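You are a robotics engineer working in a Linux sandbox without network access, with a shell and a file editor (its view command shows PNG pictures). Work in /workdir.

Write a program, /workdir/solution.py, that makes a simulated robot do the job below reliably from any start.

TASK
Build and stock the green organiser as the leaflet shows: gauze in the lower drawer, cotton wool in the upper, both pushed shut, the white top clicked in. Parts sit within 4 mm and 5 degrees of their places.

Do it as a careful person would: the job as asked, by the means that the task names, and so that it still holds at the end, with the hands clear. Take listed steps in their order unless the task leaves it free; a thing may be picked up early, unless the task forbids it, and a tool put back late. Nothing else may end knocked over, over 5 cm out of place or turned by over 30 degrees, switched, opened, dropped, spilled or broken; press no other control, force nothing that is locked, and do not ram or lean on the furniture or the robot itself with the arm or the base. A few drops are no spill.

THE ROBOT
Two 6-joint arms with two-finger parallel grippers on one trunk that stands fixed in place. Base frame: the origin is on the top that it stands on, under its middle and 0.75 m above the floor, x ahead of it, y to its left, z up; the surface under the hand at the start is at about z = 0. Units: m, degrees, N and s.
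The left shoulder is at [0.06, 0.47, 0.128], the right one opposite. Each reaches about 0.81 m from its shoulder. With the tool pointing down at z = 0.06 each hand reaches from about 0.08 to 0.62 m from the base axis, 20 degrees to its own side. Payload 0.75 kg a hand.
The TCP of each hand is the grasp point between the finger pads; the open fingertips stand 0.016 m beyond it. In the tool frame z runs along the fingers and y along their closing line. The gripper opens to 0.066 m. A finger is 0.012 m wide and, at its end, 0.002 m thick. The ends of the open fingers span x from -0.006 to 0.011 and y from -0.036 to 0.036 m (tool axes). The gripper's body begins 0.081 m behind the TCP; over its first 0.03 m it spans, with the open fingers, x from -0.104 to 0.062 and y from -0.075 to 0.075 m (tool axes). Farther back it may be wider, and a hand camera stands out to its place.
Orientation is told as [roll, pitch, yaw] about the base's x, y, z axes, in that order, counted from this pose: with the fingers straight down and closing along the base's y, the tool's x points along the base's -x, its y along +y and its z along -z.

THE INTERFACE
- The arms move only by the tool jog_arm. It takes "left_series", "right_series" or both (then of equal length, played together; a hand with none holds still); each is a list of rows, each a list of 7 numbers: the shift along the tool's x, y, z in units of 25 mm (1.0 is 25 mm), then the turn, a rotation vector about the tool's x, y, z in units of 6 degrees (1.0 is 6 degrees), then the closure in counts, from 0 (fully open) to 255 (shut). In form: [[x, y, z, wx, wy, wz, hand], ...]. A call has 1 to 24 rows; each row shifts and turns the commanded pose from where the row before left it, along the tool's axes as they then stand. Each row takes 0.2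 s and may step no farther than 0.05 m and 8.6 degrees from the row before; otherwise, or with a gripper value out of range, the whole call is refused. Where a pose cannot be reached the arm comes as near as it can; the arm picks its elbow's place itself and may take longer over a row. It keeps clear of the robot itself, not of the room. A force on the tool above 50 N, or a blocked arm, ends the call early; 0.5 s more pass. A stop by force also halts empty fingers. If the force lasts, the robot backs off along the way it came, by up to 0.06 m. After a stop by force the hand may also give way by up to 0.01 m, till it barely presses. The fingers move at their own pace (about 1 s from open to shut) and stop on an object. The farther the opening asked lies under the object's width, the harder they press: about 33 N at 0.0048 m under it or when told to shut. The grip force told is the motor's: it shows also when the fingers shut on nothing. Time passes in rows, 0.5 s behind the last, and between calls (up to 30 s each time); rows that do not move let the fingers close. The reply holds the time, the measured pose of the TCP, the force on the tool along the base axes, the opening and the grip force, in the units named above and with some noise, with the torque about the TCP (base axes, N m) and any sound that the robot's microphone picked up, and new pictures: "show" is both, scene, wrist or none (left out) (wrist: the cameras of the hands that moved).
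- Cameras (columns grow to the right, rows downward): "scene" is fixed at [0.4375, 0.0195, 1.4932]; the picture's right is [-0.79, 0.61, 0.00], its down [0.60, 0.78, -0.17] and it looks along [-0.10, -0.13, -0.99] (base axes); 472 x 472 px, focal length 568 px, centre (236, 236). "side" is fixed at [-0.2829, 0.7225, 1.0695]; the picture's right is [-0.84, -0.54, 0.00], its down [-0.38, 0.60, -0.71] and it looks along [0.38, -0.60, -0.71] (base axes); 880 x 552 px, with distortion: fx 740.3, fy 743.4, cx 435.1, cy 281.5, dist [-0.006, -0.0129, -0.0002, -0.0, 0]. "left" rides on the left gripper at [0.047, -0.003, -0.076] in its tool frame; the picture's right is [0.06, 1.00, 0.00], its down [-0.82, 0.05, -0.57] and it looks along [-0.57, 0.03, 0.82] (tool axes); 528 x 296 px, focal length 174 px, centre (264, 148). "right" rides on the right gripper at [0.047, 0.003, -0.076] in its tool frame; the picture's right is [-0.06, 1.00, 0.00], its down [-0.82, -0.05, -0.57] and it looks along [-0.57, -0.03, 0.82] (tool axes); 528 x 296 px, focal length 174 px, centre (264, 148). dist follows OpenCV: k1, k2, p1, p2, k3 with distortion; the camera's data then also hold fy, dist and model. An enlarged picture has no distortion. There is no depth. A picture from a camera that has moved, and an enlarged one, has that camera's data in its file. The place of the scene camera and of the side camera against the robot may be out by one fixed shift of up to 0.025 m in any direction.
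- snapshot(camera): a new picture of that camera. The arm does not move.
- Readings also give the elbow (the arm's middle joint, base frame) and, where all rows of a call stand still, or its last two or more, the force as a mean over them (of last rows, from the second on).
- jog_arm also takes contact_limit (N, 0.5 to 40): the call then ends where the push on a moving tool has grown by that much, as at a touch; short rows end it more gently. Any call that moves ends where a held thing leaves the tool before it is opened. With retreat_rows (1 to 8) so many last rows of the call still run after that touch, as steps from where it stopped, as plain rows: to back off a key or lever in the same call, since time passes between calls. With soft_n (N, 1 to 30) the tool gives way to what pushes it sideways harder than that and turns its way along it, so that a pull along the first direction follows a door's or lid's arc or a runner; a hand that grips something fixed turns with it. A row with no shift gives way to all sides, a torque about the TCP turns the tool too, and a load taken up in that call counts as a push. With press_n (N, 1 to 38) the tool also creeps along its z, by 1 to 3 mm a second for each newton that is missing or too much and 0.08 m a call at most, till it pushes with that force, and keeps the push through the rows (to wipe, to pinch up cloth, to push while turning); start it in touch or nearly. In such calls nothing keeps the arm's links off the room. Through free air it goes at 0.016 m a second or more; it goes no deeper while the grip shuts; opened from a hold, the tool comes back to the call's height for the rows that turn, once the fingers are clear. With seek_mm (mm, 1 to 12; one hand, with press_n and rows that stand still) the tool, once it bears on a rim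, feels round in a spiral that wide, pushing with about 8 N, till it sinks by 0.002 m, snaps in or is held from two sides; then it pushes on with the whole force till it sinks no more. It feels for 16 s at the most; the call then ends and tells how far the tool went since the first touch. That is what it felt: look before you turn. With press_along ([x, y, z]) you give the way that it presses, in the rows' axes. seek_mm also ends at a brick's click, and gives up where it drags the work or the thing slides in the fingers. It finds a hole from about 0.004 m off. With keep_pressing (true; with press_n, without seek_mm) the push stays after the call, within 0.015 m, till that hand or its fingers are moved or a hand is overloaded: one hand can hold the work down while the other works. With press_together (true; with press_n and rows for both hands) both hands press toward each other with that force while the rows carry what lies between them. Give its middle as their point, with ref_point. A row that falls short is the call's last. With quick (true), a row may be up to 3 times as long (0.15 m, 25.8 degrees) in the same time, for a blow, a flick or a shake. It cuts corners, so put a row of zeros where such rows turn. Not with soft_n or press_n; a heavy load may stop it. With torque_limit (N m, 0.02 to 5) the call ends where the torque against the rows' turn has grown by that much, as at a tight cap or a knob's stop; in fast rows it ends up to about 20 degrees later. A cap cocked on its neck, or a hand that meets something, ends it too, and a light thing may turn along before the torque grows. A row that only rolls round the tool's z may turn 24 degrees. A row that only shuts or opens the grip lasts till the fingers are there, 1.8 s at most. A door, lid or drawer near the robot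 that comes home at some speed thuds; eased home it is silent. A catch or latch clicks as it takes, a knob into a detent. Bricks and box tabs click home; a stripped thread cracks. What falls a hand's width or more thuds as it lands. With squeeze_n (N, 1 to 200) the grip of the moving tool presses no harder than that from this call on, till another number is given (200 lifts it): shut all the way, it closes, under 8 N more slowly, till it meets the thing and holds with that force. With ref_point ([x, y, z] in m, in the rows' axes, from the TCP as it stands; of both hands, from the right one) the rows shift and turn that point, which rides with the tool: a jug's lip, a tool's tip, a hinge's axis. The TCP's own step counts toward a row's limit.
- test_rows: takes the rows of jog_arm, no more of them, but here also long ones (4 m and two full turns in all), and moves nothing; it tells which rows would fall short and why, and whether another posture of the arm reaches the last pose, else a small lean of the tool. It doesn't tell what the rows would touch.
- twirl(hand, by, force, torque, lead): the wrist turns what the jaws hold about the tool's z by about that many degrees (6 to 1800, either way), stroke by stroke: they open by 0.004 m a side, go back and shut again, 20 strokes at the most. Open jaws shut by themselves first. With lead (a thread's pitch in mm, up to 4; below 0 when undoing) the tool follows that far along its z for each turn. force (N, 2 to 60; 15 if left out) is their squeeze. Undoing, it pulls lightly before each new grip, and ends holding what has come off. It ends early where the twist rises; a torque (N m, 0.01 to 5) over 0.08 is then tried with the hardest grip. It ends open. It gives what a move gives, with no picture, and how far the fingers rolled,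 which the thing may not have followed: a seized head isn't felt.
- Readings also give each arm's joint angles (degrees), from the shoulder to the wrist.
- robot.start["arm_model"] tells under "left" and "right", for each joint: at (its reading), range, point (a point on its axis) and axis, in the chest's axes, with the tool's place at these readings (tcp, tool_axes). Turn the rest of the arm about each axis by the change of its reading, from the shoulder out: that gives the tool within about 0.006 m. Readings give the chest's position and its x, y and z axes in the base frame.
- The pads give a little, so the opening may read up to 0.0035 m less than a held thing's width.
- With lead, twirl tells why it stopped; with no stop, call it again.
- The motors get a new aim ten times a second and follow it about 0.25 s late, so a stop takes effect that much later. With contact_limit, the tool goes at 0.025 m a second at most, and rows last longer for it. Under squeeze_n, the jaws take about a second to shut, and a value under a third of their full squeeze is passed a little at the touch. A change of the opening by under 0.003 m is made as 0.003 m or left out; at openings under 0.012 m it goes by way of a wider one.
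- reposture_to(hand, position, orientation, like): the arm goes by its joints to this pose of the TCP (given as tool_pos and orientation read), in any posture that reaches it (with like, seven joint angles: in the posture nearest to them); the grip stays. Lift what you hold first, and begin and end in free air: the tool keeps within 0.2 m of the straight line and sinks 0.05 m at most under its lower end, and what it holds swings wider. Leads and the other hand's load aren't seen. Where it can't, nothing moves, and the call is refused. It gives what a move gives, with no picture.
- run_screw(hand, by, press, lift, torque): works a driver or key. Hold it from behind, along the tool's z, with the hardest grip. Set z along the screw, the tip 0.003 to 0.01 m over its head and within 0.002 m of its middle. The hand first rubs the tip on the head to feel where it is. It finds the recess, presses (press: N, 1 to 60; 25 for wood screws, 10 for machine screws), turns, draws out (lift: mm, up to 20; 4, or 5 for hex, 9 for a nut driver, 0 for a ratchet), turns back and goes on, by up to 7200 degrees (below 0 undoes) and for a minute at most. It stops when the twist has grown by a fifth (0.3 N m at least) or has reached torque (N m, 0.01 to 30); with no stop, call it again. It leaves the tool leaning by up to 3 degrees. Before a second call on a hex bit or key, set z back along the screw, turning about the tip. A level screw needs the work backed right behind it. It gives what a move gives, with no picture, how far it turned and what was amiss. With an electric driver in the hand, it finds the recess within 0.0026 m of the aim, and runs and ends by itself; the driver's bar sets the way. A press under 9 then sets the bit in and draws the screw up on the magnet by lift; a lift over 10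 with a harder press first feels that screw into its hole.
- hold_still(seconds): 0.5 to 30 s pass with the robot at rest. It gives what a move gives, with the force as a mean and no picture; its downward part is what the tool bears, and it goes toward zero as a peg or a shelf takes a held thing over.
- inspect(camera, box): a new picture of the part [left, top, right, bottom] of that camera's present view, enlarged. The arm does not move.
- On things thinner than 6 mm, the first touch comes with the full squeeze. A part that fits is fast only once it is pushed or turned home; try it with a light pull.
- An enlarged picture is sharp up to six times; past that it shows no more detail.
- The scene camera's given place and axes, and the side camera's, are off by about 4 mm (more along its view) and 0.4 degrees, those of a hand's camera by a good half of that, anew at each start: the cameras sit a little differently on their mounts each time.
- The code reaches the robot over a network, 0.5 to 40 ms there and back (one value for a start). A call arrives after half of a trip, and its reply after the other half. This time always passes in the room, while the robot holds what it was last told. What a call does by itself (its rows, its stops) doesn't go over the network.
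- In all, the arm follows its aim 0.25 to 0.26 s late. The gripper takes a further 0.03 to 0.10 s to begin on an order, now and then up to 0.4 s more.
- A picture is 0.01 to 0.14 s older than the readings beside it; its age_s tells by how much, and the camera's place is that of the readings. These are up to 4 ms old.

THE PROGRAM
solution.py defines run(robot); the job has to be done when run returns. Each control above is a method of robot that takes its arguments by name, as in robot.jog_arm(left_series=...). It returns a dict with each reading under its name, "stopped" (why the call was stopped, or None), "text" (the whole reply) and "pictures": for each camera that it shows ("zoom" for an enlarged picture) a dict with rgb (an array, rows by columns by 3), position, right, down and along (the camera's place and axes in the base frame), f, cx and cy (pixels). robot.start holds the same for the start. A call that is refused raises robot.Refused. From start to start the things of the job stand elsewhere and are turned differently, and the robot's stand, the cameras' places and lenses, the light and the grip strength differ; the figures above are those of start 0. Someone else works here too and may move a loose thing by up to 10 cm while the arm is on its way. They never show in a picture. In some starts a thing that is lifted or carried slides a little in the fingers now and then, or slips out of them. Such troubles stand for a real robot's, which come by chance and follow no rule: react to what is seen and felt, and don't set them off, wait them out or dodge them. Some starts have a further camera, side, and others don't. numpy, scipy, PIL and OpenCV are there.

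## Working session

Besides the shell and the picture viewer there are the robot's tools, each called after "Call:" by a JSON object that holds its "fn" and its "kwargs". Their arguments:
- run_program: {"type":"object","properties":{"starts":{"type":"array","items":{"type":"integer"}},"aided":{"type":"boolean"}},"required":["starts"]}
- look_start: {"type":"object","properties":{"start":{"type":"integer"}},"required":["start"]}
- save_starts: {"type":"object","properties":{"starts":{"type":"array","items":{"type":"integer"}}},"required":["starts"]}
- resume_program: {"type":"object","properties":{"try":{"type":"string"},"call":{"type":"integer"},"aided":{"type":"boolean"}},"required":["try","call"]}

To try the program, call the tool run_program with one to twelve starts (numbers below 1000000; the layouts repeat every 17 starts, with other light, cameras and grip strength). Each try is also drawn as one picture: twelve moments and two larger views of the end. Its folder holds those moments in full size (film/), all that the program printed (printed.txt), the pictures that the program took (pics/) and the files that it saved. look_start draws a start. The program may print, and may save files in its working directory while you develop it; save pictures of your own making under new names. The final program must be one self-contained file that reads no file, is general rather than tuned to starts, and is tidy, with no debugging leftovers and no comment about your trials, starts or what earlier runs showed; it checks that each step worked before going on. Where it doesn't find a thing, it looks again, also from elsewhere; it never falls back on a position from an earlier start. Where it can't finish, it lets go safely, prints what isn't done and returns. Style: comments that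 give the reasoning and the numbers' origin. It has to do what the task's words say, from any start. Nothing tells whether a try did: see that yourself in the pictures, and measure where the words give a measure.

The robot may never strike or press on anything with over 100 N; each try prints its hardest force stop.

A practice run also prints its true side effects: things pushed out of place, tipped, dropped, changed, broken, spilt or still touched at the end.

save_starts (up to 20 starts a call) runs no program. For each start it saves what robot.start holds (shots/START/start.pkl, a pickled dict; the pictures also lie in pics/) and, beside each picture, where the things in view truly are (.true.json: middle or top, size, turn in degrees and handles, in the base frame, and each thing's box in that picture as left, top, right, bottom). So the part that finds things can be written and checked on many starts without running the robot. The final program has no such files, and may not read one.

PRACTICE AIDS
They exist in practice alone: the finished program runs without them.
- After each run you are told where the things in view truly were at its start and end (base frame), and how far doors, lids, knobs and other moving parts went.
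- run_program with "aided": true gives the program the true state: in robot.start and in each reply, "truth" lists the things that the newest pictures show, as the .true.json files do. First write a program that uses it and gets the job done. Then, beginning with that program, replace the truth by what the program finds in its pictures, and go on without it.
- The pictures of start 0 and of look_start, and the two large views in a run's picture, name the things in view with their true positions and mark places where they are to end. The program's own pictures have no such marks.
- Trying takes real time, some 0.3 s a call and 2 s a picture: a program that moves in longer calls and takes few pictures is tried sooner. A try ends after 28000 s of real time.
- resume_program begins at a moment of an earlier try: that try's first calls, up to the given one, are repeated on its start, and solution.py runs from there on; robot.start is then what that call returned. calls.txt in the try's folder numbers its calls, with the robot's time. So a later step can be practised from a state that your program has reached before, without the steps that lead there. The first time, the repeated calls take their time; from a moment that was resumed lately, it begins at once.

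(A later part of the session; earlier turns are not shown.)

Call:
{"fn": "run_program", "kwargs": {"starts": [267,268,269,270,271,272,273,274,275,276,280,282]}}

```text
start 267: the program ran to its end; ended at 1297 s after 760 calls; force stops 0; side effects: none; picture: runs/045_start267/film.png
truly, at the start (base frame, m): green organiser shell middle [0.408, -0.106, 0.049], turned -104.0 degrees; tall long divider middle [0.346, -0.375, 0.04], turned -97.0 degrees; low long divider middle [0.292, -0.368, 0.029], turned -97.0 degrees; tall short divider middle [0.228, -0.428, 0.037], turned -97.0 degrees; low short divider middle [0.245, -0.292, 0.027], turned -97.0 degrees; low short divider middle [0.237, -0.36, 0.027], turned -97.0 degrees; surgical spirit bottle middle [0.196, -0.024, 0.054], turned -29.0 degrees; green drawer middle [0.282, 0.255, 0.027], turned -94.0 degrees; green drawer middle [0.171, 0.136, 0.026], turned 79.0 degrees; gauze pack middle [0.525, 0.095, 0.016], turned 127.0 degrees; folded cotton wool middle [0.529, 0.26, 0.019], turned 60.0 degrees; organiser top middle [0.054, -0.22, 0.006], turned 174.0 degrees; binder clip middle [0.26, -0.51, 0.396], turned -13.0 degrees; binder clip jaw middle [0.258, -0.517, 0.405], turned to -0.0 degrees (shut 0.0, open 40.0); drawer board middle [0.355, 0.185, 0.002], turned -94.0 degrees; divider board middle [0.351, -0.376, 0.009], turned -97.0 degrees
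truly, at the end (base frame, m): green organiser shell middle [0.414, -0.111, 0.049], turned -106.0 degrees; tall long divider middle [0.42, -0.159, 0.034], turned 74.0 degrees; low long divider middle [0.379, -0.147, 0.023], turned -106.0 degrees; tall short divider middle [0.447, -0.168, 0.031], turned -16.0 degrees; low short divider middle [0.362, -0.116, 0.021], turned 164.0 degrees; low short divider middle [0.347, -0.163, 0.021], turned -16.0 degrees; surgical spirit bottle middle [0.438, -0.204, 0.057], turned 3.0 degrees; green drawer middle [0.429, -0.035, 0.066], turned -106.0 degrees; green drawer middle [0.429, -0.035, 0.021], turned -106.0 degrees; gauze pack middle [0.432, -0.04, 0.014], turned 74.0 degrees; folded cotton wool middle [0.437, -0.038, 0.061], turned 74.0 degrees; organiser top middle [0.436, -0.038, 0.101], turned -106.0 degrees; clear tape middle [0.351, 0.349, 0.007]; white plastic pouch middle [0.355, 0.416, 0.004]; drawer board middle [0.355, 0.185, 0.002], turned -94.0 degrees; upper organiser drawer middle [0.705, 0.143, 0.062], slid to -0.0 (shut 0.0, open 0.124)
truly, parts that move: binder clip jaw turns from 0 (shut) to 40 (open) degrees: -0 at the start, -0 to -0 on the way, -0 at the end; upper organiser drawer slides from 0 (shut) to 124 (open) mm: -0 at the start, -0 to -0 on the way, -0 at the end; lower organiser drawer slides from 0 (shut) to 124 (open) mm: 1.4 at the start, 1.4 to 1.4 on the way, 1.4 at the end
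the shell is not in sight
The organiser is built and stocked.

start 268: the program ran to its end; ended at 1124 s after 713 calls; force stops 0; side effects: none; picture: runs/045_start268/film.png
truly, at the start (base frame, m): green organiser shell middle [0.408, -0.037, 0.047], turned -76.0 degrees; tall long divider middle [0.366, -0.331, 0.038], turned -92.0 degrees; low long divider middle [0.309, -0.329, 0.026], turned -92.0 degrees; tall short divider middle [0.248, -0.398, 0.035], turned -92.0 degrees; low short divider middle [0.253, -0.254, 0.024], turned -92.0 degrees; low short divider middle [0.25, -0.325, 0.024], turned -92.0 degrees; surgical spirit bottle middle [0.283, -0.159, 0.053], turned 8.0 degrees; green drawer middle [0.241, 0.324, 0.024], turned 105.0 degrees; green drawer middle [0.172, 0.183, 0.023], turned -91.0 degrees; gauze pack middle [0.39, 0.186, 0.014], turned 66.0 degrees; folded cotton wool middle [0.519, 0.232, 0.016], turned 147.0 degrees; organiser top middle [0.491, -0.359, 0.011], turned -179.0 degrees; binder clip middle [0.338, -0.444, 0.391], turned -5.0 degrees; binder clip jaw middle [0.337, -0.451, 0.399], turned to -0.0 degrees (shut 0.0, open 40.0); drawer board middle [0.346, 0.268, -0.002], turned -84.0 degrees; divider board middle [0.372, -0.331, 0.005], turned -92.0 degrees
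truly, at the end (base frame, m): green organiser shell middle [0.41, -0.036, 0.047], turned -76.0 degrees; tall long divider middle [0.441, -0.077, 0.032], turned 104.0 degrees; low long divider middle [0.398, -0.088, 0.02], turned -76.0 degrees; tall short divider middle [0.47, -0.07, 0.029], turned 14.0 degrees; low short divider middle [0.365, -0.07, 0.018], turned 15.0 degrees; low short divider middle [0.378, -0.12, 0.018], turned -165.0 degrees; surgical spirit bottle middle [0.48, -0.107, 0.056], turned -86.0 degrees; green drawer middle [0.383, 0.038, 0.065], turned -76.0 degrees; green drawer middle [0.383, 0.04, 0.018], turned -76.0 degrees; gauze pack middle [0.391, 0.04, 0.01], turned 104.0 degrees; folded cotton wool middle [0.391, 0.04, 0.06], turned 104.0 degrees; organiser top middle [0.391, 0.041, 0.103], turned -76.0 degrees; divider board middle [0.371, -0.331, 0.005], turned -92.0 degrees; drawer board middle [0.346, 0.268, -0.002], turned -84.0 degrees; binder clip middle [0.338, -0.444, 0.391], turned -5.0 degrees; binder clip jaw middle [0.337, -0.451, 0.399], turned to -0.0 degrees (shut 0.0, open 40.0)
truly, parts that move: binder clip jaw turns from 0 (shut) to 40 (open) degrees: -0 at the start, -0 to -0 on the way, -0 at the end; upper organiser drawer slides from 0 (shut) to 124 (open) mm: -0 at the start, -0 to -0 on the way, -0 at the end; lower organiser drawer slides from 0 (shut) to 124 (open) mm: 1.4 at the start, 1.4 to 1.4 on the way, 1.4 at the end
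The organiser is built and stocked.

start 269: the program ran to its end; ended at 1172 s after 722 calls; force stops 0; side effects: none; picture: runs/045_start269/film.png
truly, at the start (base frame, m): green organiser shell middle [0.381, -0.144, 0.053], turned -92.0 degrees; tall long divider middle [0.336, -0.455, 0.043], turned -103.0 degrees; low long divider middle [0.281, -0.442, 0.032], turned -103.0 degrees; tall short divider middle [0.208, -0.496, 0.04], turned -103.0 degrees; low short divider middle [0.242, -0.358, 0.03], turned -103.0 degrees; low short divider middle [0.226, -0.427, 0.03], turned -103.0 degrees; surgical spirit bottle middle [0.224, -0.243, 0.058], turned 149.0 degrees; green drawer middle [0.314, 0.217, 0.03], turned -92.0 degrees; green drawer middle [0.187, 0.062, 0.028], turned -54.0 degrees; gauze pack middle [0.541, 0.093, 0.02], turned 134.0 degrees; folded cotton wool middle [0.522, 0.219, 0.022], turned 89.0 degrees; organiser top middle [0.425, -0.45, 0.017], turned -30.0 degrees; binder clip middle [0.276, -0.567, 0.399], turned -12.0 degrees; binder clip jaw middle [0.274, -0.574, 0.407], turned to -0.0 degrees (shut 0.0, open 40.0); muscle gel tube middle [0.333, -0.651, 0.451], turned 178.0 degrees; glue stick middle [0.253, -0.648, 0.438], turned 178.0 degrees
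truly, at the end (base frame, m): green organiser shell middle [0.389, -0.148, 0.053], turned -95.0 degrees; tall long divider middle [0.405, -0.196, 0.037], turned -95.0 degrees; low long divider middle [0.361, -0.192, 0.026], turned 85.0 degrees; tall short divider middle [0.434, -0.198, 0.035], turned -5.0 degrees; low short divider middle [0.336, -0.165, 0.024], turned 175.0 degrees; low short divider middle [0.332, -0.216, 0.024], turned -5.0 degrees; surgical spirit bottle middle [0.432, -0.238, 0.061], turned 68.0 degrees; green drawer middle [0.388, -0.068, 0.07], turned -95.0 degrees; green drawer middle [0.387, -0.07, 0.023], turned -95.0 degrees; gauze pack middle [0.394, -0.07, 0.016], turned 85.0 degrees; folded cotton wool middle [0.399, -0.068, 0.065], turned 85.0 degrees; organiser top middle [0.395, -0.069, 0.106], turned 85.0 degrees; drawer board middle [0.388, 0.152, 0.005], turned -92.0 degrees; clear tape middle [0.352, 0.294, 0.009]
truly, parts that move: binder clip jaw turns from 0 (shut) to 40 (open) degrees: -0 at the start, -0 to -0 on the way, -0 at the end; upper organiser drawer slides from 0 (shut) to 127 (open) mm: 0 at the start, 0 to 0 on the way, 0 at the end; lower organiser drawer slides from 0 (shut) to 127 (open) mm: 1.5 at the start, 1.5 to 1.5 on the way, 1.5 at the end
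The organiser is built and stocked.

start 270: the program ran to its end; ended at 1452 s after 825 calls; force stops 0; side effects: none; picture: runs/045_start270/film.png
truly, at the start (base frame, m): green organiser shell middle [0.386, -0.1, 0.051], turned -85.0 degrees; tall long divider middle [0.396, -0.393, 0.041], turned -86.0 degrees; low long divider middle [0.334, -0.398, 0.029], turned -86.0 degrees; tall short divider middle [0.278, -0.477, 0.038], turned -86.0 degrees; low short divider middle [0.267, -0.325, 0.027], turned -86.0 degrees; low short divider middle [0.273, -0.4, 0.027], turned -86.0 degrees; surgical spirit bottle middle [0.213, -0.355, 0.057], turned 15.0 degrees; green drawer middle [0.167, 0.205, 0.026], turned 148.0 degrees; green drawer middle [0.177, 0.023, 0.023], turned 85.0 degrees; gauze pack middle [0.537, 0.068, 0.011], turned -39.0 degrees; folded cotton wool middle [0.387, 0.096, 0.018], turned 144.0 degrees; organiser top middle [0.508, -0.366, 0.013], turned 14.0 degrees; binder clip middle [0.322, -0.53, 0.394], turned -5.0 degrees; binder clip jaw middle [0.321, -0.537, 0.402], turned to -0.0 degrees (shut 0.0, open 40.0); white plastic pouch middle [0.293, 0.401, 0.001]; divider board middle [0.4, -0.393, 0.007], turned -86.0 degrees
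truly, at the end (base frame, m): green organiser shell middle [0.351, -0.118, 0.051], turned -87.0 degrees; tall long divider middle [0.375, -0.167, 0.035], turned 93.0 degrees; low long divider middle [0.328, -0.169, 0.023], turned 93.0 degrees; tall short divider middle [0.406, -0.165, 0.032], turned 4.0 degrees; low short divider middle [0.298, -0.144, 0.021], turned -177.0 degrees; low short divider middle [0.301, -0.198, 0.021], turned 3.0 degrees; surgical spirit bottle middle [0.409, -0.207, 0.06], turned -100.0 degrees; green drawer middle [0.338, -0.034, 0.07], turned -87.0 degrees; green drawer middle [0.338, -0.036, 0.02], turned -87.0 degrees; gauze pack middle [0.353, -0.034, 0.012], turned -87.0 degrees; folded cotton wool middle [0.348, -0.034, 0.065], turned 93.0 degrees; organiser top middle [0.347, -0.035, 0.108], turned 93.0 degrees; white plastic pouch middle [0.293, 0.401, 0.001]; upper organiser drawer middle [0.676, 0.18, 0.062], slid to 0.0 (shut 0.0, open 0.13); drawer board middle [0.333, 0.177, 0.0], turned -85.0 degrees; lower organiser drawer middle [0.674, 0.18, 0.012], slid to 0.0015 (shut 0.0, open 0.13)
truly, parts that move: binder clip jaw turns from 0 (shut) to 40 (open) degrees: -0 at the start, -0 to -0 on the way, -0 at the end; upper organiser drawer slides from 0 (shut) to 130 (open) mm: 0 at the start, 0 to 0 on the way, 0 at the end; lower organiser drawer slides from 0 (shut) to 130 (open) mm: 1.5 at the start, 1.5 to 1.5 on the way, 1.5 at the end
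cotton wool: the left arm was stopped in row 4 (left hand): the held thing left the tool; the commanded pose is now the measured one
top: no click was heard
The organiser is built and stocked.

start 271: the program ran to its end; ended at 1370 s after 764 calls; force stops 0; side effects: none; picture: runs/045_start271/film.png
truly, at the start (base frame, m): green organiser shell middle [0.396, -0.084, 0.052], turned -94.0 degrees; tall long divider middle [0.333, -0.378, 0.041], turned -97.0 degrees; low long divider middle [0.271, -0.37, 0.029], turned -97.0 degrees; tall short divider middle [0.2, -0.438, 0.038], turned -97.0 degrees; low short divider middle [0.219, -0.284, 0.027], turned -97.0 degrees; low short divider middle [0.21, -0.36, 0.027], turned -97.0 degrees; surgical spirit bottle middle [0.098, -0.297, 0.057], turned 65.0 degrees; green drawer middle [0.24, 0.233, 0.025], turned 82.0 degrees; green drawer middle [0.208, 0.066, 0.024], turned -32.0 degrees; gauze pack middle [0.368, 0.106, 0.014], turned -70.0 degrees; folded cotton wool middle [0.514, 0.205, 0.017], turned 66.0 degrees; organiser top middle [0.44, -0.489, 0.013], turned 26.0 degrees; binder clip middle [0.25, -0.502, 0.392], turned -14.0 degrees; binder clip jaw middle [0.248, -0.509, 0.401], turned to -0.0 degrees (shut 0.0, open 40.0); white plastic pouch middle [0.365, 0.422, 0.001]; divider board middle [0.338, -0.379, 0.006], turned -97.0 degrees
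truly, at the end (base frame, m): green organiser shell middle [0.397, -0.088, 0.052], turned -94.0 degrees; tall long divider middle [0.415, -0.139, 0.035], turned -94.0 degrees; low long divider middle [0.368, -0.136, 0.022], turned -94.0 degrees; tall short divider middle [0.446, -0.142, 0.032], turned -4.0 degrees; low short divider middle [0.34, -0.107, 0.02], turned 176.0 degrees; low short divider middle [0.336, -0.162, 0.02], turned -4.0 degrees; surgical spirit bottle middle [0.445, -0.184, 0.06], turned -174.0 degrees; green drawer middle [0.395, -0.003, 0.071], turned -94.0 degrees; green drawer middle [0.395, -0.002, 0.02], turned -94.0 degrees; gauze pack middle [0.403, -0.003, 0.012], turned 86.0 degrees; folded cotton wool middle [0.406, -0.004, 0.065], turned 86.0 degrees; organiser top middle [0.403, -0.003, 0.11], turned -94.0 degrees; white plastic pouch middle [0.365, 0.422, 0.001]; clear tape middle [0.359, 0.356, 0.004]; drawer board middle [0.387, 0.198, -0.001], turned -94.0 degrees
truly, parts that move: binder clip jaw turns from 0 (shut) to 40 (open) degrees: -0 at the start, -0 to -0 on the way, -0 at the end; upper organiser drawer slides from 0 (shut) to 125 (open) mm: -0 at the start, -0 to -0 on the way, -0 at the end; lower organiser drawer slides from 0 (shut) to 125 (open) mm: 1.4 at the start, 1.4 to 1.4 on the way, 1.4 at the end
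top: the top is not where it was
The organiser is built and stocked.

start 272: the program ran to its end; ended at 1189 s after 450 calls; force stops 0; side effects: pouch was pushed out of place; picture: runs/045_start272/film.png
truly, at the start (base frame, m): green organiser shell middle [0.368, -0.09, 0.051], turned -82.0 degrees; tall long divider middle [0.323, -0.381, 0.042], turned -86.0 degrees; low long divider middle [0.268, -0.384, 0.03], turned -86.0 degrees; tall short divider middle [0.217, -0.455, 0.039], turned -86.0 degrees; low short divider middle [0.208, -0.317, 0.029], turned -86.0 degrees; low short divider middle [0.213, -0.386, 0.029], turned -86.0 degrees; surgical spirit bottle middle [0.205, -0.079, 0.056], turned 8.0 degrees; green drawer middle [0.243, 0.243, 0.029], turned -90.0 degrees; green drawer middle [0.167, 0.086, 0.029], turned -158.0 degrees; gauze pack middle [0.463, 0.121, 0.019], turned -155.0 degrees; folded cotton wool middle [0.453, 0.277, 0.021], turned 165.0 degrees; organiser top middle [0.434, -0.492, 0.016], turned -6.0 degrees; binder clip middle [0.243, -0.538, 0.398], turned -9.0 degrees; binder clip jaw middle [0.242, -0.545, 0.406], turned to -0.0 degrees (shut 0.0, open 40.0); divider board middle [0.328, -0.38, 0.01], turned -86.0 degrees; drawer board middle [0.316, 0.181, 0.004], turned -90.0 degrees
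truly, at the end (base frame, m): green organiser shell middle [0.335, 0.067, 0.051], turned -51.0 degrees; tall long divider middle [0.378, 0.043, 0.036], turned -51.0 degrees; low long divider middle [0.345, 0.017, 0.025], turned 129.0 degrees; tall short divider middle [0.193, -0.443, 0.001], turned -176.0 degrees; low short divider middle [0.309, 0.02, 0.023], turned -141.0 degrees; low short divider middle [0.34, -0.019, 0.023], turned 39.0 degrees; surgical spirit bottle middle [0.205, -0.079, 0.056], turned 8.0 degrees; green drawer middle [0.162, 0.339, 0.029], turned -65.0 degrees; green drawer middle [0.131, 0.148, 0.025], turned -155.0 degrees; gauze pack middle [0.416, 0.321, 0.019], turned -129.0 degrees; folded cotton wool middle [0.341, 0.457, 0.021], turned -171.0 degrees; organiser top middle [0.446, -0.488, 0.008], turned -9.0 degrees; divider board middle [0.407, 0.16, 0.11], turned -67.0 degrees; clear tape middle [0.267, 0.467, 0.01]; drawer board middle [0.258, 0.313, 0.004], turned -64.0 degrees; white plastic pouch middle [0.239, 0.526, 0.006]
truly, parts that move: binder clip jaw turns from 0 (shut) to 40 (open) degrees: -0 at the start, -0 to -0 on the way, -0 at the end; upper organiser drawer slides from 0 (shut) to 122 (open) mm: -0 at the start, -0 to 0.5 on the way, 0.5 at the end; lower organiser drawer slides from 0 (shut) to 122 (open) mm: 1.4 at the start, 1.4 to 2.2 on the way, 2.2 at the end
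tall short divider: the shell is not where it should be
Stopped, the tall short divider could not be put in its place. Not done: tall short divider, lower drawer, gauze, upper drawer, cotton wool, bottle, top.

start 273: the program ran to its end; ended at 1288 s after 763 calls; force stops 0; side effects: none; picture: runs/045_start273/film.png
truly, at the start (base frame, m): green organiser shell middle [0.387, -0.067, 0.049], turned -89.0 degrees; tall long divider middle [0.326, -0.334, 0.04], turned -90.0 degrees; low long divider middle [0.271, -0.334, 0.029], turned -90.0 degrees; tall short divider middle [0.216, -0.402, 0.037], turned -90.0 degrees; low short divider middle [0.215, -0.264, 0.027], turned -90.0 degrees; low short divider middle [0.216, -0.332, 0.027], turned -90.0 degrees; surgical spirit bottle middle [0.277, -0.481, 0.055], turned 156.0 degrees; green drawer middle [0.268, 0.237, 0.027], turned -91.0 degrees; green drawer middle [0.2, 0.066, 0.025], turned 13.0 degrees; gauze pack middle [0.514, 0.145, 0.017], turned -59.0 degrees; folded cotton wool middle [0.446, 0.326, 0.017], turned 2.0 degrees; organiser top middle [0.434, -0.397, 0.015], turned -160.0 degrees; binder clip middle [0.277, -0.483, 0.396], turned -9.0 degrees; binder clip jaw middle [0.276, -0.49, 0.404], turned to -0.0 degrees (shut 0.0, open 40.0); white plastic pouch middle [0.314, 0.447, 0.005]; clear tape middle [0.313, 0.381, 0.008]
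truly, at the end (base frame, m): green organiser shell middle [0.394, -0.067, 0.049], turned -91.0 degrees; tall long divider middle [0.412, -0.112, 0.035], turned -91.0 degrees; low long divider middle [0.369, -0.112, 0.024], turned -91.0 degrees; tall short divider middle [0.441, -0.113, 0.032], turned -1.0 degrees; low short divider middle [0.344, -0.086, 0.022], turned 179.0 degrees; low short divider middle [0.343, -0.136, 0.022], turned -1.0 degrees; surgical spirit bottle middle [0.439, -0.151, 0.057], turned -129.0 degrees; green drawer middle [0.388, 0.007, 0.067], turned -91.0 degrees; green drawer middle [0.388, 0.01, 0.021], turned -91.0 degrees; gauze pack middle [0.393, 0.01, 0.014], turned -91.0 degrees; folded cotton wool middle [0.395, 0.009, 0.062], turned 89.0 degrees; organiser top middle [0.396, 0.008, 0.101], turned -91.0 degrees; clear tape middle [0.313, 0.381, 0.008]; white plastic pouch middle [0.314, 0.447, 0.005]; drawer board middle [0.364, 0.2, 0.003], turned -91.0 degrees; upper organiser drawer middle [0.68, 0.195, 0.061], slid to -0.0 (shut 0.0, open 0.121)
truly, parts that move: binder clip jaw turns from 0 (shut) to 40 (open) degrees: -0 at the start, -0 to -0 on the way, -0 at the end; upper organiser drawer slides from 0 (shut) to 121 (open) mm: -0 at the start, -0 to -0 on the way, -0 at the end; lower organiser drawer slides from 0 (shut) to 121 (open) mm: 1.4 at the start, 1.4 to 1.4 on the way, 1.4 at the end
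The organiser is built and stocked.

start 274: the program ran to its end; ended at 1319 s after 827 calls; force stops 0; side effects: none; picture: runs/045_start274/film.png
truly, at the start (base frame, m): green organiser shell middle [0.427, -0.088, 0.049], turned -81.0 degrees; tall long divider middle [0.416, -0.374, 0.04], turned -75.0 degrees; low long divider middle [0.363, -0.388, 0.028], turned -75.0 degrees; tall short divider middle [0.326, -0.468, 0.037], turned -75.0 degrees; low short divider middle [0.291, -0.334, 0.027], turned -75.0 degrees; low short divider middle [0.309, -0.401, 0.027], turned -75.0 degrees; surgical spirit bottle middle [0.525, -0.536, 0.015], turned 17.0 degrees; green drawer middle [0.239, 0.235, 0.027], turned 58.0 degrees; green drawer middle [0.194, -0.029, 0.018], turned 69.0 degrees; gauze pack middle [0.522, 0.142, 0.018], turned 58.0 degrees; folded cotton wool middle [0.43, 0.263, 0.02], turned 44.0 degrees; organiser top middle [0.072, -0.267, 0.006], turned -15.0 degrees; binder clip middle [0.33, -0.493, 0.395], turned -7.0 degrees; binder clip jaw middle [0.33, -0.5, 0.403], turned to -0.0 degrees (shut 0.0, open 40.0); glue stick middle [0.314, -0.576, 0.434], turned -177.0 degrees; white plastic pouch middle [0.336, 0.438, 0.004]
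truly, at the end (base frame, m): green organiser shell middle [0.44, -0.086, 0.049], turned -83.0 degrees; tall long divider middle [0.465, -0.128, 0.034], turned 97.0 degrees; low long divider middle [0.422, -0.133, 0.023], turned 97.0 degrees; tall short divider middle [0.493, -0.125, 0.031], turned 7.0 degrees; low short divider middle [0.393, -0.112, 0.021], turned 7.0 degrees; low short divider middle [0.399, -0.161, 0.021], turned 7.0 degrees; surgical spirit bottle middle [0.498, -0.163, 0.057], turned 77.0 degrees; green drawer middle [0.424, -0.011, 0.066], turned -83.0 degrees; green drawer middle [0.424, -0.011, 0.021], turned -83.0 degrees; gauze pack middle [0.43, -0.01, 0.014], turned 97.0 degrees; folded cotton wool middle [0.43, -0.01, 0.061], turned -83.0 degrees; organiser top middle [0.431, -0.01, 0.101], turned -83.0 degrees; clear tape middle [0.338, 0.371, 0.007]; cotton wool middle [0.336, 0.441, 0.004], its own corners [[0.273, 0.504, 0.002], [0.278, 0.373, 0.002], [0.401, 0.378, 0.001], [0.395, 0.51, 0.002]], 100% lying open; white plastic pouch middle [0.336, 0.438, 0.004]; drawer board middle [0.371, 0.216, 0.003], turned -89.0 degrees
truly, parts that move: binder clip jaw turns from 0 (shut) to 40 (open) degrees: -0 at the start, -0 to -0 on the way, -0 at the end; upper organiser drawer slides from 0 (shut) to 127 (open) mm: 0 at the start, 0 to 0 on the way, 0 at the end; lower organiser drawer slides from 0 (shut) to 127 (open) mm: 1.5 at the start, 1.5 to 1.5 on the way, 1.5 at the end
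bottle: the bottle is not where it was
The organiser is built and stocked.

start 275: the program ran to its end; ended at 1179 s after 787 calls; force stops 0; side effects: none; picture: runs/045_start275/film.png
truly, at the start (base frame, m): green organiser shell middle [0.419, -0.051, 0.055], turned -88.0 degrees; tall long divider middle [0.364, -0.351, 0.045], turned -90.0 degrees; low long divider middle [0.301, -0.35, 0.033], turned -91.0 degrees; tall short divider middle [0.239, -0.425, 0.042], turned -91.0 degrees; low short divider middle [0.24, -0.272, 0.031], turned -91.0 degrees; low short divider middle [0.24, -0.348, 0.031], turned -91.0 degrees; surgical spirit bottle middle [0.362, -0.242, 0.07], turned 6.0 degrees; green drawer middle [0.261, 0.222, 0.03], turned 91.0 degrees; green drawer middle [0.206, -0.068, 0.021], turned 9.0 degrees; gauze pack middle [0.501, 0.169, 0.02], turned 59.0 degrees; folded cotton wool middle [0.498, 0.308, 0.022], turned 82.0 degrees; organiser top middle [0.482, -0.418, 0.017], turned 154.0 degrees; binder clip middle [0.311, -0.477, 0.396], turned -8.0 degrees; binder clip jaw middle [0.31, -0.483, 0.404], turned to -0.0 degrees (shut 0.0, open 40.0); divider board middle [0.368, -0.351, 0.011], turned -91.0 degrees; drawer board middle [0.375, 0.241, 0.003], turned -87.0 degrees
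truly, at the end (base frame, m): green organiser shell middle [0.439, -0.049, 0.055], turned -91.0 degrees; tall long divider middle [0.459, -0.1, 0.039], turned 89.0 degrees; low long divider middle [0.412, -0.099, 0.027], turned -91.0 degrees; tall short divider middle [0.491, -0.1, 0.036], turned -1.0 degrees; low short divider middle [0.383, -0.071, 0.024], turned 179.0 degrees; low short divider middle [0.382, -0.126, 0.024], turned -1.0 degrees; surgical spirit bottle middle [0.491, -0.143, 0.064], turned 31.0 degrees; green drawer middle [0.432, 0.034, 0.074], turned -91.0 degrees; green drawer middle [0.432, 0.035, 0.024], turned -91.0 degrees; gauze pack middle [0.438, 0.035, 0.016], turned 89.0 degrees; folded cotton wool middle [0.442, 0.035, 0.069], turned 89.0 degrees; organiser top middle [0.44, 0.035, 0.114], turned -91.0 degrees; clear tape middle [0.321, 0.388, 0.008]; white plastic pouch middle [0.319, 0.454, 0.005]; drawer board middle [0.375, 0.241, 0.003], turned -87.0 degrees; upper organiser drawer middle [0.693, 0.217, 0.064], slid to 0.0 (shut 0.0, open 0.127)
truly, parts that move: binder clip jaw turns from 0 (shut) to 40 (open) degrees: -0 at the start, -0 to -0 on the way, -0 at the end; upper organiser drawer slides from 0 (shut) to 127 (open) mm: 0 at the start, 0 to 0 on the way, 0 at the end; lower organiser drawer slides from 0 (shut) to 127 (open) mm: 1.5 at the start, 1.5 to 1.5 on the way, 1.5 at the end
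The organiser is built and stocked.

start 276: the program ran to its end; ended at 1127 s after 669 calls; force stops 0; side effects: none; picture: runs/045_start276/film.png
truly, at the start (base frame, m): green organiser shell middle [0.36, -0.057, 0.05], turned -86.0 degrees; tall long divider middle [0.326, -0.351, 0.041], turned -86.0 degrees; low long divider middle [0.271, -0.355, 0.029], turned -86.0 degrees; tall short divider middle [0.22, -0.426, 0.038], turned -86.0 degrees; low short divider middle [0.21, -0.288, 0.028], turned -86.0 degrees; low short divider middle [0.215, -0.357, 0.028], turned -86.0 degrees; surgical spirit bottle middle [0.457, -0.243, 0.063], turned 3.0 degrees; green drawer middle [0.316, 0.279, 0.028], turned -93.0 degrees; green drawer middle [0.134, 0.017, 0.019], turned -22.0 degrees; gauze pack middle [0.494, 0.292, 0.018], turned 74.0 degrees; folded cotton wool middle [0.338, 0.153, 0.02], turned 163.0 degrees; organiser top middle [0.438, -0.367, 0.015], turned 78.0 degrees; binder clip middle [0.275, -0.498, 0.396], turned -10.0 degrees; binder clip jaw middle [0.273, -0.505, 0.404], turned to -0.0 degrees (shut 0.0, open 40.0); drawer board middle [0.385, 0.218, 0.003], turned -93.0 degrees; divider board middle [0.331, -0.351, 0.009], turned -86.0 degrees
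truly, at the end (base frame, m): green organiser shell middle [0.37, -0.052, 0.05], turned -89.0 degrees; tall long divider middle [0.39, -0.097, 0.035], turned -89.0 degrees; low long divider middle [0.347, -0.098, 0.024], turned -89.0 degrees; tall short divider middle [0.418, -0.097, 0.032], turned 1.0 degrees; low short divider middle [0.321, -0.073, 0.022], turned 1.0 degrees; low short divider middle [0.321, -0.123, 0.022], turned -179.0 degrees; surgical spirit bottle middle [0.419, -0.135, 0.058], turned 66.0 degrees; green drawer middle [0.361, 0.024, 0.067], turned -89.0 degrees; green drawer middle [0.36, 0.023, 0.022], turned -88.0 degrees; gauze pack middle [0.369, 0.025, 0.015], turned 90.0 degrees; folded cotton wool middle [0.367, 0.023, 0.062], turned -89.0 degrees; organiser top middle [0.369, 0.024, 0.102], turned -89.0 degrees; clear tape middle [0.323, 0.365, 0.008]; white plastic pouch middle [0.324, 0.432, 0.005]; drawer board middle [0.385, 0.218, 0.003], turned -93.0 degrees; upper organiser drawer middle [0.687, 0.175, 0.062], slid to 0.0 (shut 0.0, open 0.122)
truly, parts that move: binder clip jaw turns from 0 (shut) to 40 (open) degrees: -0 at the start, -0 to -0 on the way, -0 at the end; upper organiser drawer slides from 0 (shut) to 122 (open) mm: 0 at the start, 0 to 0 on the way, 0 at the end; lower organiser drawer slides from 0 (shut) to 122 (open) mm: 1.4 at the start, 1.4 to 1.4 on the way, 1.4 at the end
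The organiser is built and stocked.

start 280: the program ran to its end; ended at 1362 s after 844 calls; force stops 2, the hardest at 58 N; side effects: none; picture: runs/045_start280/film.png
truly, at the start (base frame, m): green organiser shell middle [0.397, -0.074, 0.043], turned -90.0 degrees; tall long divider middle [0.324, -0.338, 0.034], turned -98.0 degrees; low long divider middle [0.268, -0.331, 0.024], turned -98.0 degrees; tall short divider middle [0.205, -0.389, 0.033], turned -98.0 degrees; low short divider middle [0.223, -0.253, 0.022], turned -98.0 degrees; low short divider middle [0.214, -0.321, 0.022], turned -98.0 degrees; surgical spirit bottle middle [0.373, -0.294, 0.057], turned 154.0 degrees; green drawer middle [0.263, 0.293, 0.02], turned 91.0 degrees; green drawer middle [0.153, 0.106, 0.018], turned -166.0 degrees; gauze pack middle [0.442, 0.167, 0.011], turned 92.0 degrees; folded cotton wool middle [0.514, 0.25, 0.013], turned -69.0 degrees; organiser top middle [0.413, -0.475, 0.007], turned -101.0 degrees; binder clip middle [0.279, -0.5, 0.39], turned -10.0 degrees; binder clip jaw middle [0.278, -0.508, 0.399], turned to -0.0 degrees (shut 0.0, open 40.0); drawer board middle [0.352, 0.202, -0.004], turned -95.0 degrees; divider board middle [0.327, -0.339, 0.004], turned -98.0 degrees
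truly, at the end (base frame, m): green organiser shell middle [0.392, -0.051, 0.043], turned -93.0 degrees; tall long divider middle [0.409, -0.097, 0.028], turned 87.0 degrees; low long divider middle [0.366, -0.095, 0.017], turned 87.0 degrees; tall short divider middle [0.437, -0.099, 0.025], turned -3.0 degrees; low short divider middle [0.341, -0.069, 0.015], turned 177.0 degrees; low short divider middle [0.339, -0.119, 0.015], turned 177.0 degrees; surgical spirit bottle middle [0.435, -0.136, 0.05], turned -175.0 degrees; green drawer middle [0.388, 0.024, 0.06], turned -93.0 degrees; green drawer middle [0.387, 0.025, 0.014], turned -93.0 degrees; gauze pack middle [0.392, 0.025, 0.008], turned 87.0 degrees; folded cotton wool middle [0.394, 0.024, 0.055], turned -93.0 degrees; organiser top middle [0.396, 0.024, 0.094], turned -93.0 degrees; white plastic pouch middle [0.332, 0.429, -0.002]; drawer board middle [0.352, 0.202, -0.004], turned -95.0 degrees; upper organiser drawer middle [0.694, 0.172, 0.055], slid to 0.0 (shut 0.0, open 0.123); lower organiser drawer middle [0.692, 0.172, 0.008], slid to 0.0014 (shut 0.0, open 0.123)
truly, parts that move: binder clip jaw turns from 0 (shut) to 40 (open) degrees: -0 at the start, -0 to -0 on the way, -0 at the end; upper organiser drawer slides from 0 (shut) to 123 (open) mm: 0 at the start, 0 to 0 on the way, 0 at the end; lower organiser drawer slides from 0 (shut) to 123 (open) mm: 1.4 at the start, 1.4 to 1.4 on the way, 1.4 at the end
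top: the left arm was stopped in row 10 (left hand): the force on the tool passed its limit at 58 N (the readings are from after the stop); the commanded pose is now the measured one
top: the left arm was stopped in row 11 (left hand): the force on the tool passed its limit at 50 N (the readings are from after the stop); the commanded pose is now the measured one
The organiser is built and stocked.

start 282: the program ran to its end; ended at 1037 s after 663 calls; force stops 0; side effects: none; picture: runs/045_start282/film.png
truly, at the start (base frame, m): green organiser shell middle [0.372, -0.062, 0.048], turned -87.0 degrees; tall long divider middle [0.395, -0.393, 0.039], turned -75.0 degrees; low long divider middle [0.343, -0.408, 0.027], turned -75.0 degrees; tall short divider middle [0.307, -0.487, 0.036], turned -75.0 degrees; low short divider middle [0.271, -0.355, 0.026], turned -75.0 degrees; low short divider middle [0.289, -0.421, 0.026], turned -75.0 degrees; surgical spirit bottle middle [0.501, -0.043, 0.053], turned -103.0 degrees; green drawer middle [0.259, 0.255, 0.026], turned -85.0 degrees; green drawer middle [0.211, 0.094, 0.026], turned 9.0 degrees; gauze pack middle [0.416, 0.158, 0.017], turned 14.0 degrees; folded cotton wool middle [0.52, 0.256, 0.017], turned -147.0 degrees; organiser top middle [0.488, -0.397, 0.014], turned 15.0 degrees; drawer board middle [0.343, 0.199, 0.002], turned -85.0 degrees; divider board middle [0.401, -0.392, 0.008], turned -75.0 degrees; binder clip middle [0.323, -0.513, 0.395], turned -5.0 degrees; binder clip jaw middle [0.323, -0.52, 0.403], turned to -0.0 degrees (shut 0.0, open 40.0)
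truly, at the end (base frame, m): green organiser shell middle [0.38, -0.057, 0.048], turned -91.0 degrees; tall long divider middle [0.399, -0.103, 0.033], turned 89.0 degrees; low long divider middle [0.356, -0.102, 0.022], turned 89.0 degrees; tall short divider middle [0.427, -0.103, 0.03], turned 0.0 degrees; low short divider middle [0.331, -0.077, 0.02], turned -1.0 degrees; low short divider middle [0.33, -0.126, 0.02], turned -1.0 degrees; surgical spirit bottle middle [0.427, -0.142, 0.056], turned -115.0 degrees; green drawer middle [0.374, 0.017, 0.065], turned -91.0 degrees; green drawer middle [0.373, 0.019, 0.02], turned -91.0 degrees; gauze pack middle [0.378, 0.019, 0.013], turned 90.0 degrees; folded cotton wool middle [0.384, 0.018, 0.06], turned -91.0 degrees; organiser top middle [0.382, 0.019, 0.1], turned 89.0 degrees; white plastic pouch middle [0.284, 0.417, 0.003]; clear tape middle [0.29, 0.35, 0.006]; upper organiser drawer middle [0.67, 0.2, 0.063], slid to 0.0 (shut 0.0, open 0.128)
truly, parts that move: binder clip jaw turns from 0 (shut) to 40 (open) degrees: -0 at the start, -0 to -0 on the way, -0 at the end; upper organiser drawer slides from 0 (shut) to 128 (open) mm: 0 at the start, 0 to 0 on the way, 0 at the end; lower organiser drawer slides from 0 (shut) to 128 (open) mm: 1.5 at the start, 1.5 to 1.5 on the way, 1.5 at the end
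The organiser is built and stocked.
```

```bash
cd /workdir && md5sum solution.py && ls runs | tail -14 && ls runs/045_start272 && cat runs/045_start272/printed.txt && wc -l runs/045_start272/calls.txt && ls runs/045_start272/pics | wc -l
```

```text
f9e494bce859da577dc5e28a008bcd96  solution.py
044_start266
045_start267
045_start268
045_start269
045_start270
045_start271
045_start272
045_start273
045_start274
045_start275
045_start276
045_start280
045_start282
999_start0
calls.txt
film
film.png
pics
printed.txt
solution.py
tall short divider: the shell is not where it should be
Stopped, the tall short divider could not be put in its place. Not done: tall short divider, lower drawer, gauze, upper drawer, cotton wool, bottle, top.
450 runs/045_start272/calls.txt
370
```

View /workdir/runs/045_start272/film.png

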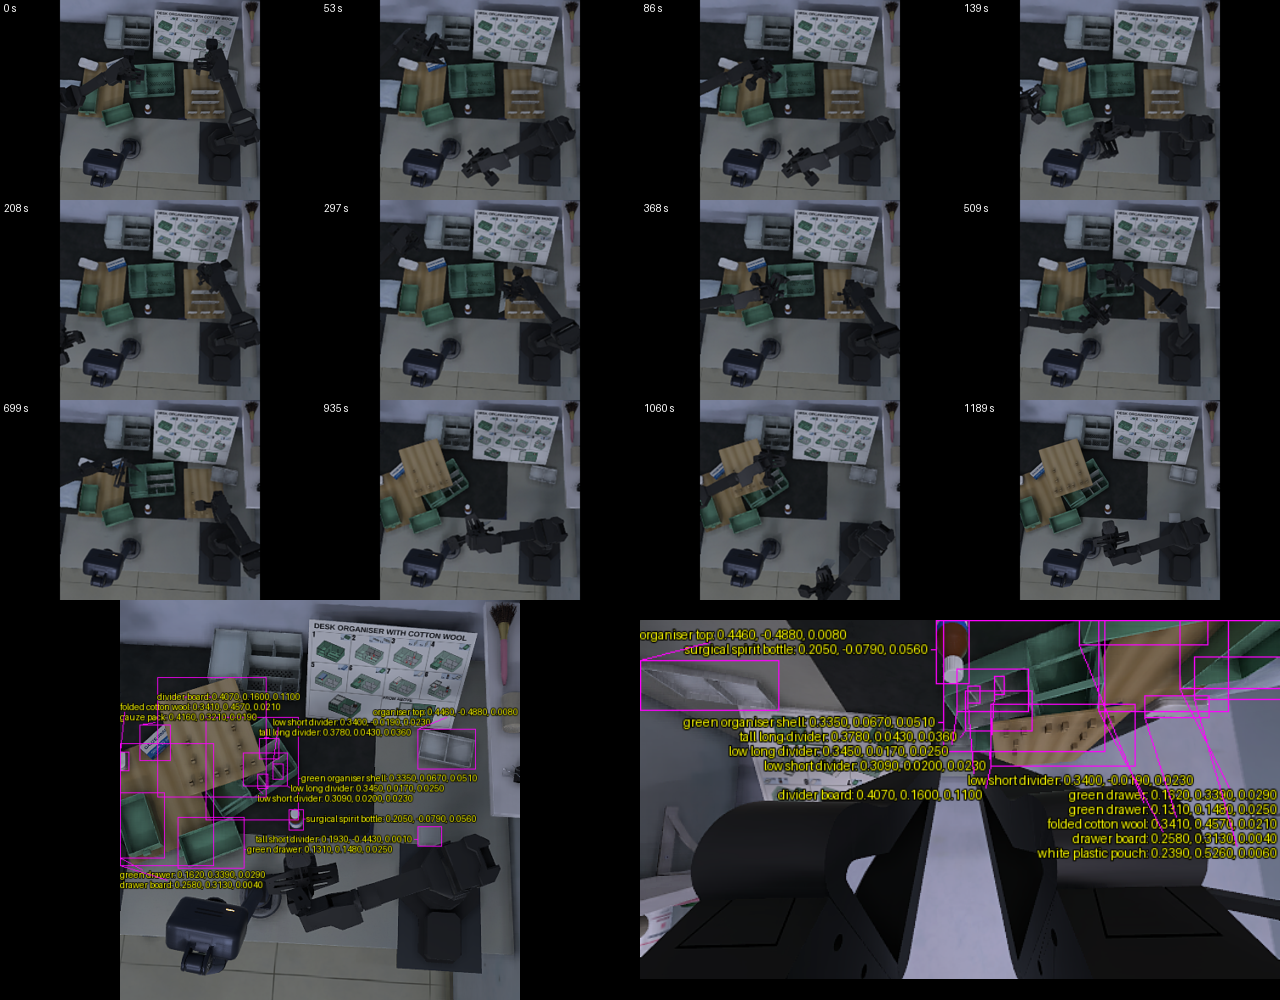

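```bash
cd /workdir && cut -c1-170 runs/045_start272/calls.txt | awk 'NR>=255 && NR<=400' | head -150; ls runs/045_start272/film
```

```text
255 552.0 s jog_arm
256 555.9 s jog_arm
257 559.3 s jog_arm
258 562.6 s jog_arm
259 566.9 s jog_arm
260 571.2 s jog_arm
261 575.5 s jog_arm
262 575.6 s inspect
263 575.6 s inspect
264 579.6 s jog_arm
265 579.6 s inspect
266 579.7 s inspect
267 582.0 s inspect
268 582.0 s inspect
269 583.9 s jog_arm
270 583.9 s inspect
271 584.0 s inspect
272 586.2 s inspect
273 586.2 s inspect
274 588.9 s jog_arm
275 588.9 s inspect
276 589.0 s inspect
277 589.6 s inspect
278 589.6 s inspect
279 592.0 s jog_arm
280 593.3 s jog_arm
281 594.6 s jog_arm
282 594.7 s inspect
283 594.7 s inspect
284 596.7 s inspect
285 596.7 s inspect
286 598.9 s hold_still
287 598.9 s inspect
288 604.4 s jog_arm
289 607.8 s jog_arm
290 612.5 s jog_arm
291 617.2 s jog_arm
292 622.0 s jog_arm
293 624.2 s jog_arm
294 624.2 s inspect
295 625.5 s jog_arm
296 626.8 s jog_arm
297 626.9 s inspect
298 628.2 s jog_arm
299 629.4 s jog_arm
300 630.9 s jog_arm
301 633.0 s jog_arm
302 638.0 s jog_arm
303 642.9 s jog_arm
304 646.3 s jog_arm
305 649.6 s jog_arm
306 652.5 s jog_arm
307 654.3 s jog_arm
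308 654.3 s inspect
309 654.4 s inspect
310 658.0 s jog_arm
311 658.0 s inspect
312 658.0 s inspect
313 660.2 s inspect
314 660.2 s inspect
315 662.2 s jog_arm
316 663.2 s jog_arm
317 664.1 s jog_arm
318 664.1 s inspect
319 664.2 s inspect
320 666.1 s inspect
321 666.1 s inspect
322 668.4 s jog_arm
323 668.4 s inspect
324 668.4 s inspect
325 670.3 s inspect
326 670.4 s inspect
327 672.0 s jog_arm
328 673.8 s jog_arm
329 675.1 s jog_arm
330 675.1 s inspect
331 675.2 s inspect
332 677.1 s inspect
333 677.1 s inspect
334 679.2 s hold_still
335 679.3 s inspect
336 683.6 s jog_arm
337 686.3 s jog_arm
338 690.5 s jog_arm
339 694.6 s jog_arm
340 699.0 s jog_arm
341 699.0 s inspect
342 700.1 s jog_arm
343 700.1 s inspect
344 701.7 s jog_arm
345 702.6 s jog_arm
346 703.8 s jog_arm
347 705.3 s jog_arm
348 707.2 s jog_arm
349 711.1 s jog_arm
350 717.4 s jog_arm
351 720.7 s jog_arm
352 726.3 s jog_arm
353 728.0 s jog_arm
354 728.1 s inspect
355 728.1 s inspect
356 734.4 s hold_still
357 734.4 s inspect
358 736.3 s inspect
359 738.9 s jog_arm
360 743.4 s jog_arm
361 747.9 s jog_arm
362 749.5 s jog_arm
363 749.5 s inspect
364 754.4 s jog_arm
365 756.9 s jog_arm
366 758.3 s jog_arm
367 758.3 s inspect
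368 762.6 s jog_arm
369 764.7 s jog_arm
370 766.7 s jog_arm
371 770.8 s jog_arm
372 770.8 s inspect
373 779.5 s jog_arm
374 783.0 s jog_arm
375 783.0 s inspect
376 790.5 s jog_arm
377 793.9 s jog_arm
378 793.9 s inspect
379 799.8 s jog_arm
380 799.9 s inspect
381 805.1 s jog_arm
382 809.8 s jog_arm
383 809.9 s inspect
384 824.0 s jog_arm
385 828.9 s jog_arm
386 833.8 s jog_arm
387 833.9 s inspect
388 852.4 s jog_arm
389 856.9 s jog_arm
390 861.5 s jog_arm
391 861.5 s inspect
392 877.5 s jog_arm
393 881.6 s jog_arm
394 885.9 s jog_arm
395 885.9 s inspect
396 907.6 s jog_arm
397 911.5 s jog_arm
398 915.4 s jog_arm
399 915.5 s inspect
400 934.9 s jog_arm
00_0s.png
01_53s.png
02_86s.png
03_139s.png
04_208s.png
05_297s.png
06_368s.png
07_509s.png
08_699s.png
09_935s.png
10_1060s.png
11_1189s.png
```

```bash
cd /workdir && ls runs/045_start272/pics | grep png | awk -F_ '$1>=360 && $1<=420' | tr '\n' ' '; cat pm.py; python3 pm.py 045_start272 365 410 v/out.png
```

```text
361_zoom.png 362_zoom.png 363_zoom.png 364_zoom.png 366_zoom.png 367_zoom.png 368_zoom.png 369_zoom.png 373_zoom.png 374_zoom.png 375_zoom.png 376_zoom.png 378_zoom.png 385_zoom.png 387_zoom.png 398_zoom.png 399_zoom.png 401_zoom.png 402_zoom.png 408_zoom.png 412_zoom.png 417_zoom.png """pm.py run first last out [step]: the program's pictures"""
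import sys,cv2,glob,numpy as np
r,a,b,o=sys.argv[1:5];fs=[f for f in sorted(glob.glob(f'runs/{r}/pics/*.png')) if int(a)<=int(f.split('/')[-1].split('_')[0])<=int(b)][::int((sys.argv[5:] or [1])[0])]
print(len(fs));c=6;M=np.zeros((-(-len(fs)//c)*180,c*320,3),'u1')
for k,f in enumerate(fs):
    i=cv2.resize((255*(cv2.imread(f)/255)**.7).astype('u1'),(320,180),interpolation=cv2.INTER_AREA);cv2.putText(i,f.split('/')[-1][:-4],(3,14),0,.5,(0,255,255));M[k//c*180:k//c*180+180,k%c*320:k%c*320+320]=i
cv2.imwrite(o,M)
16
```

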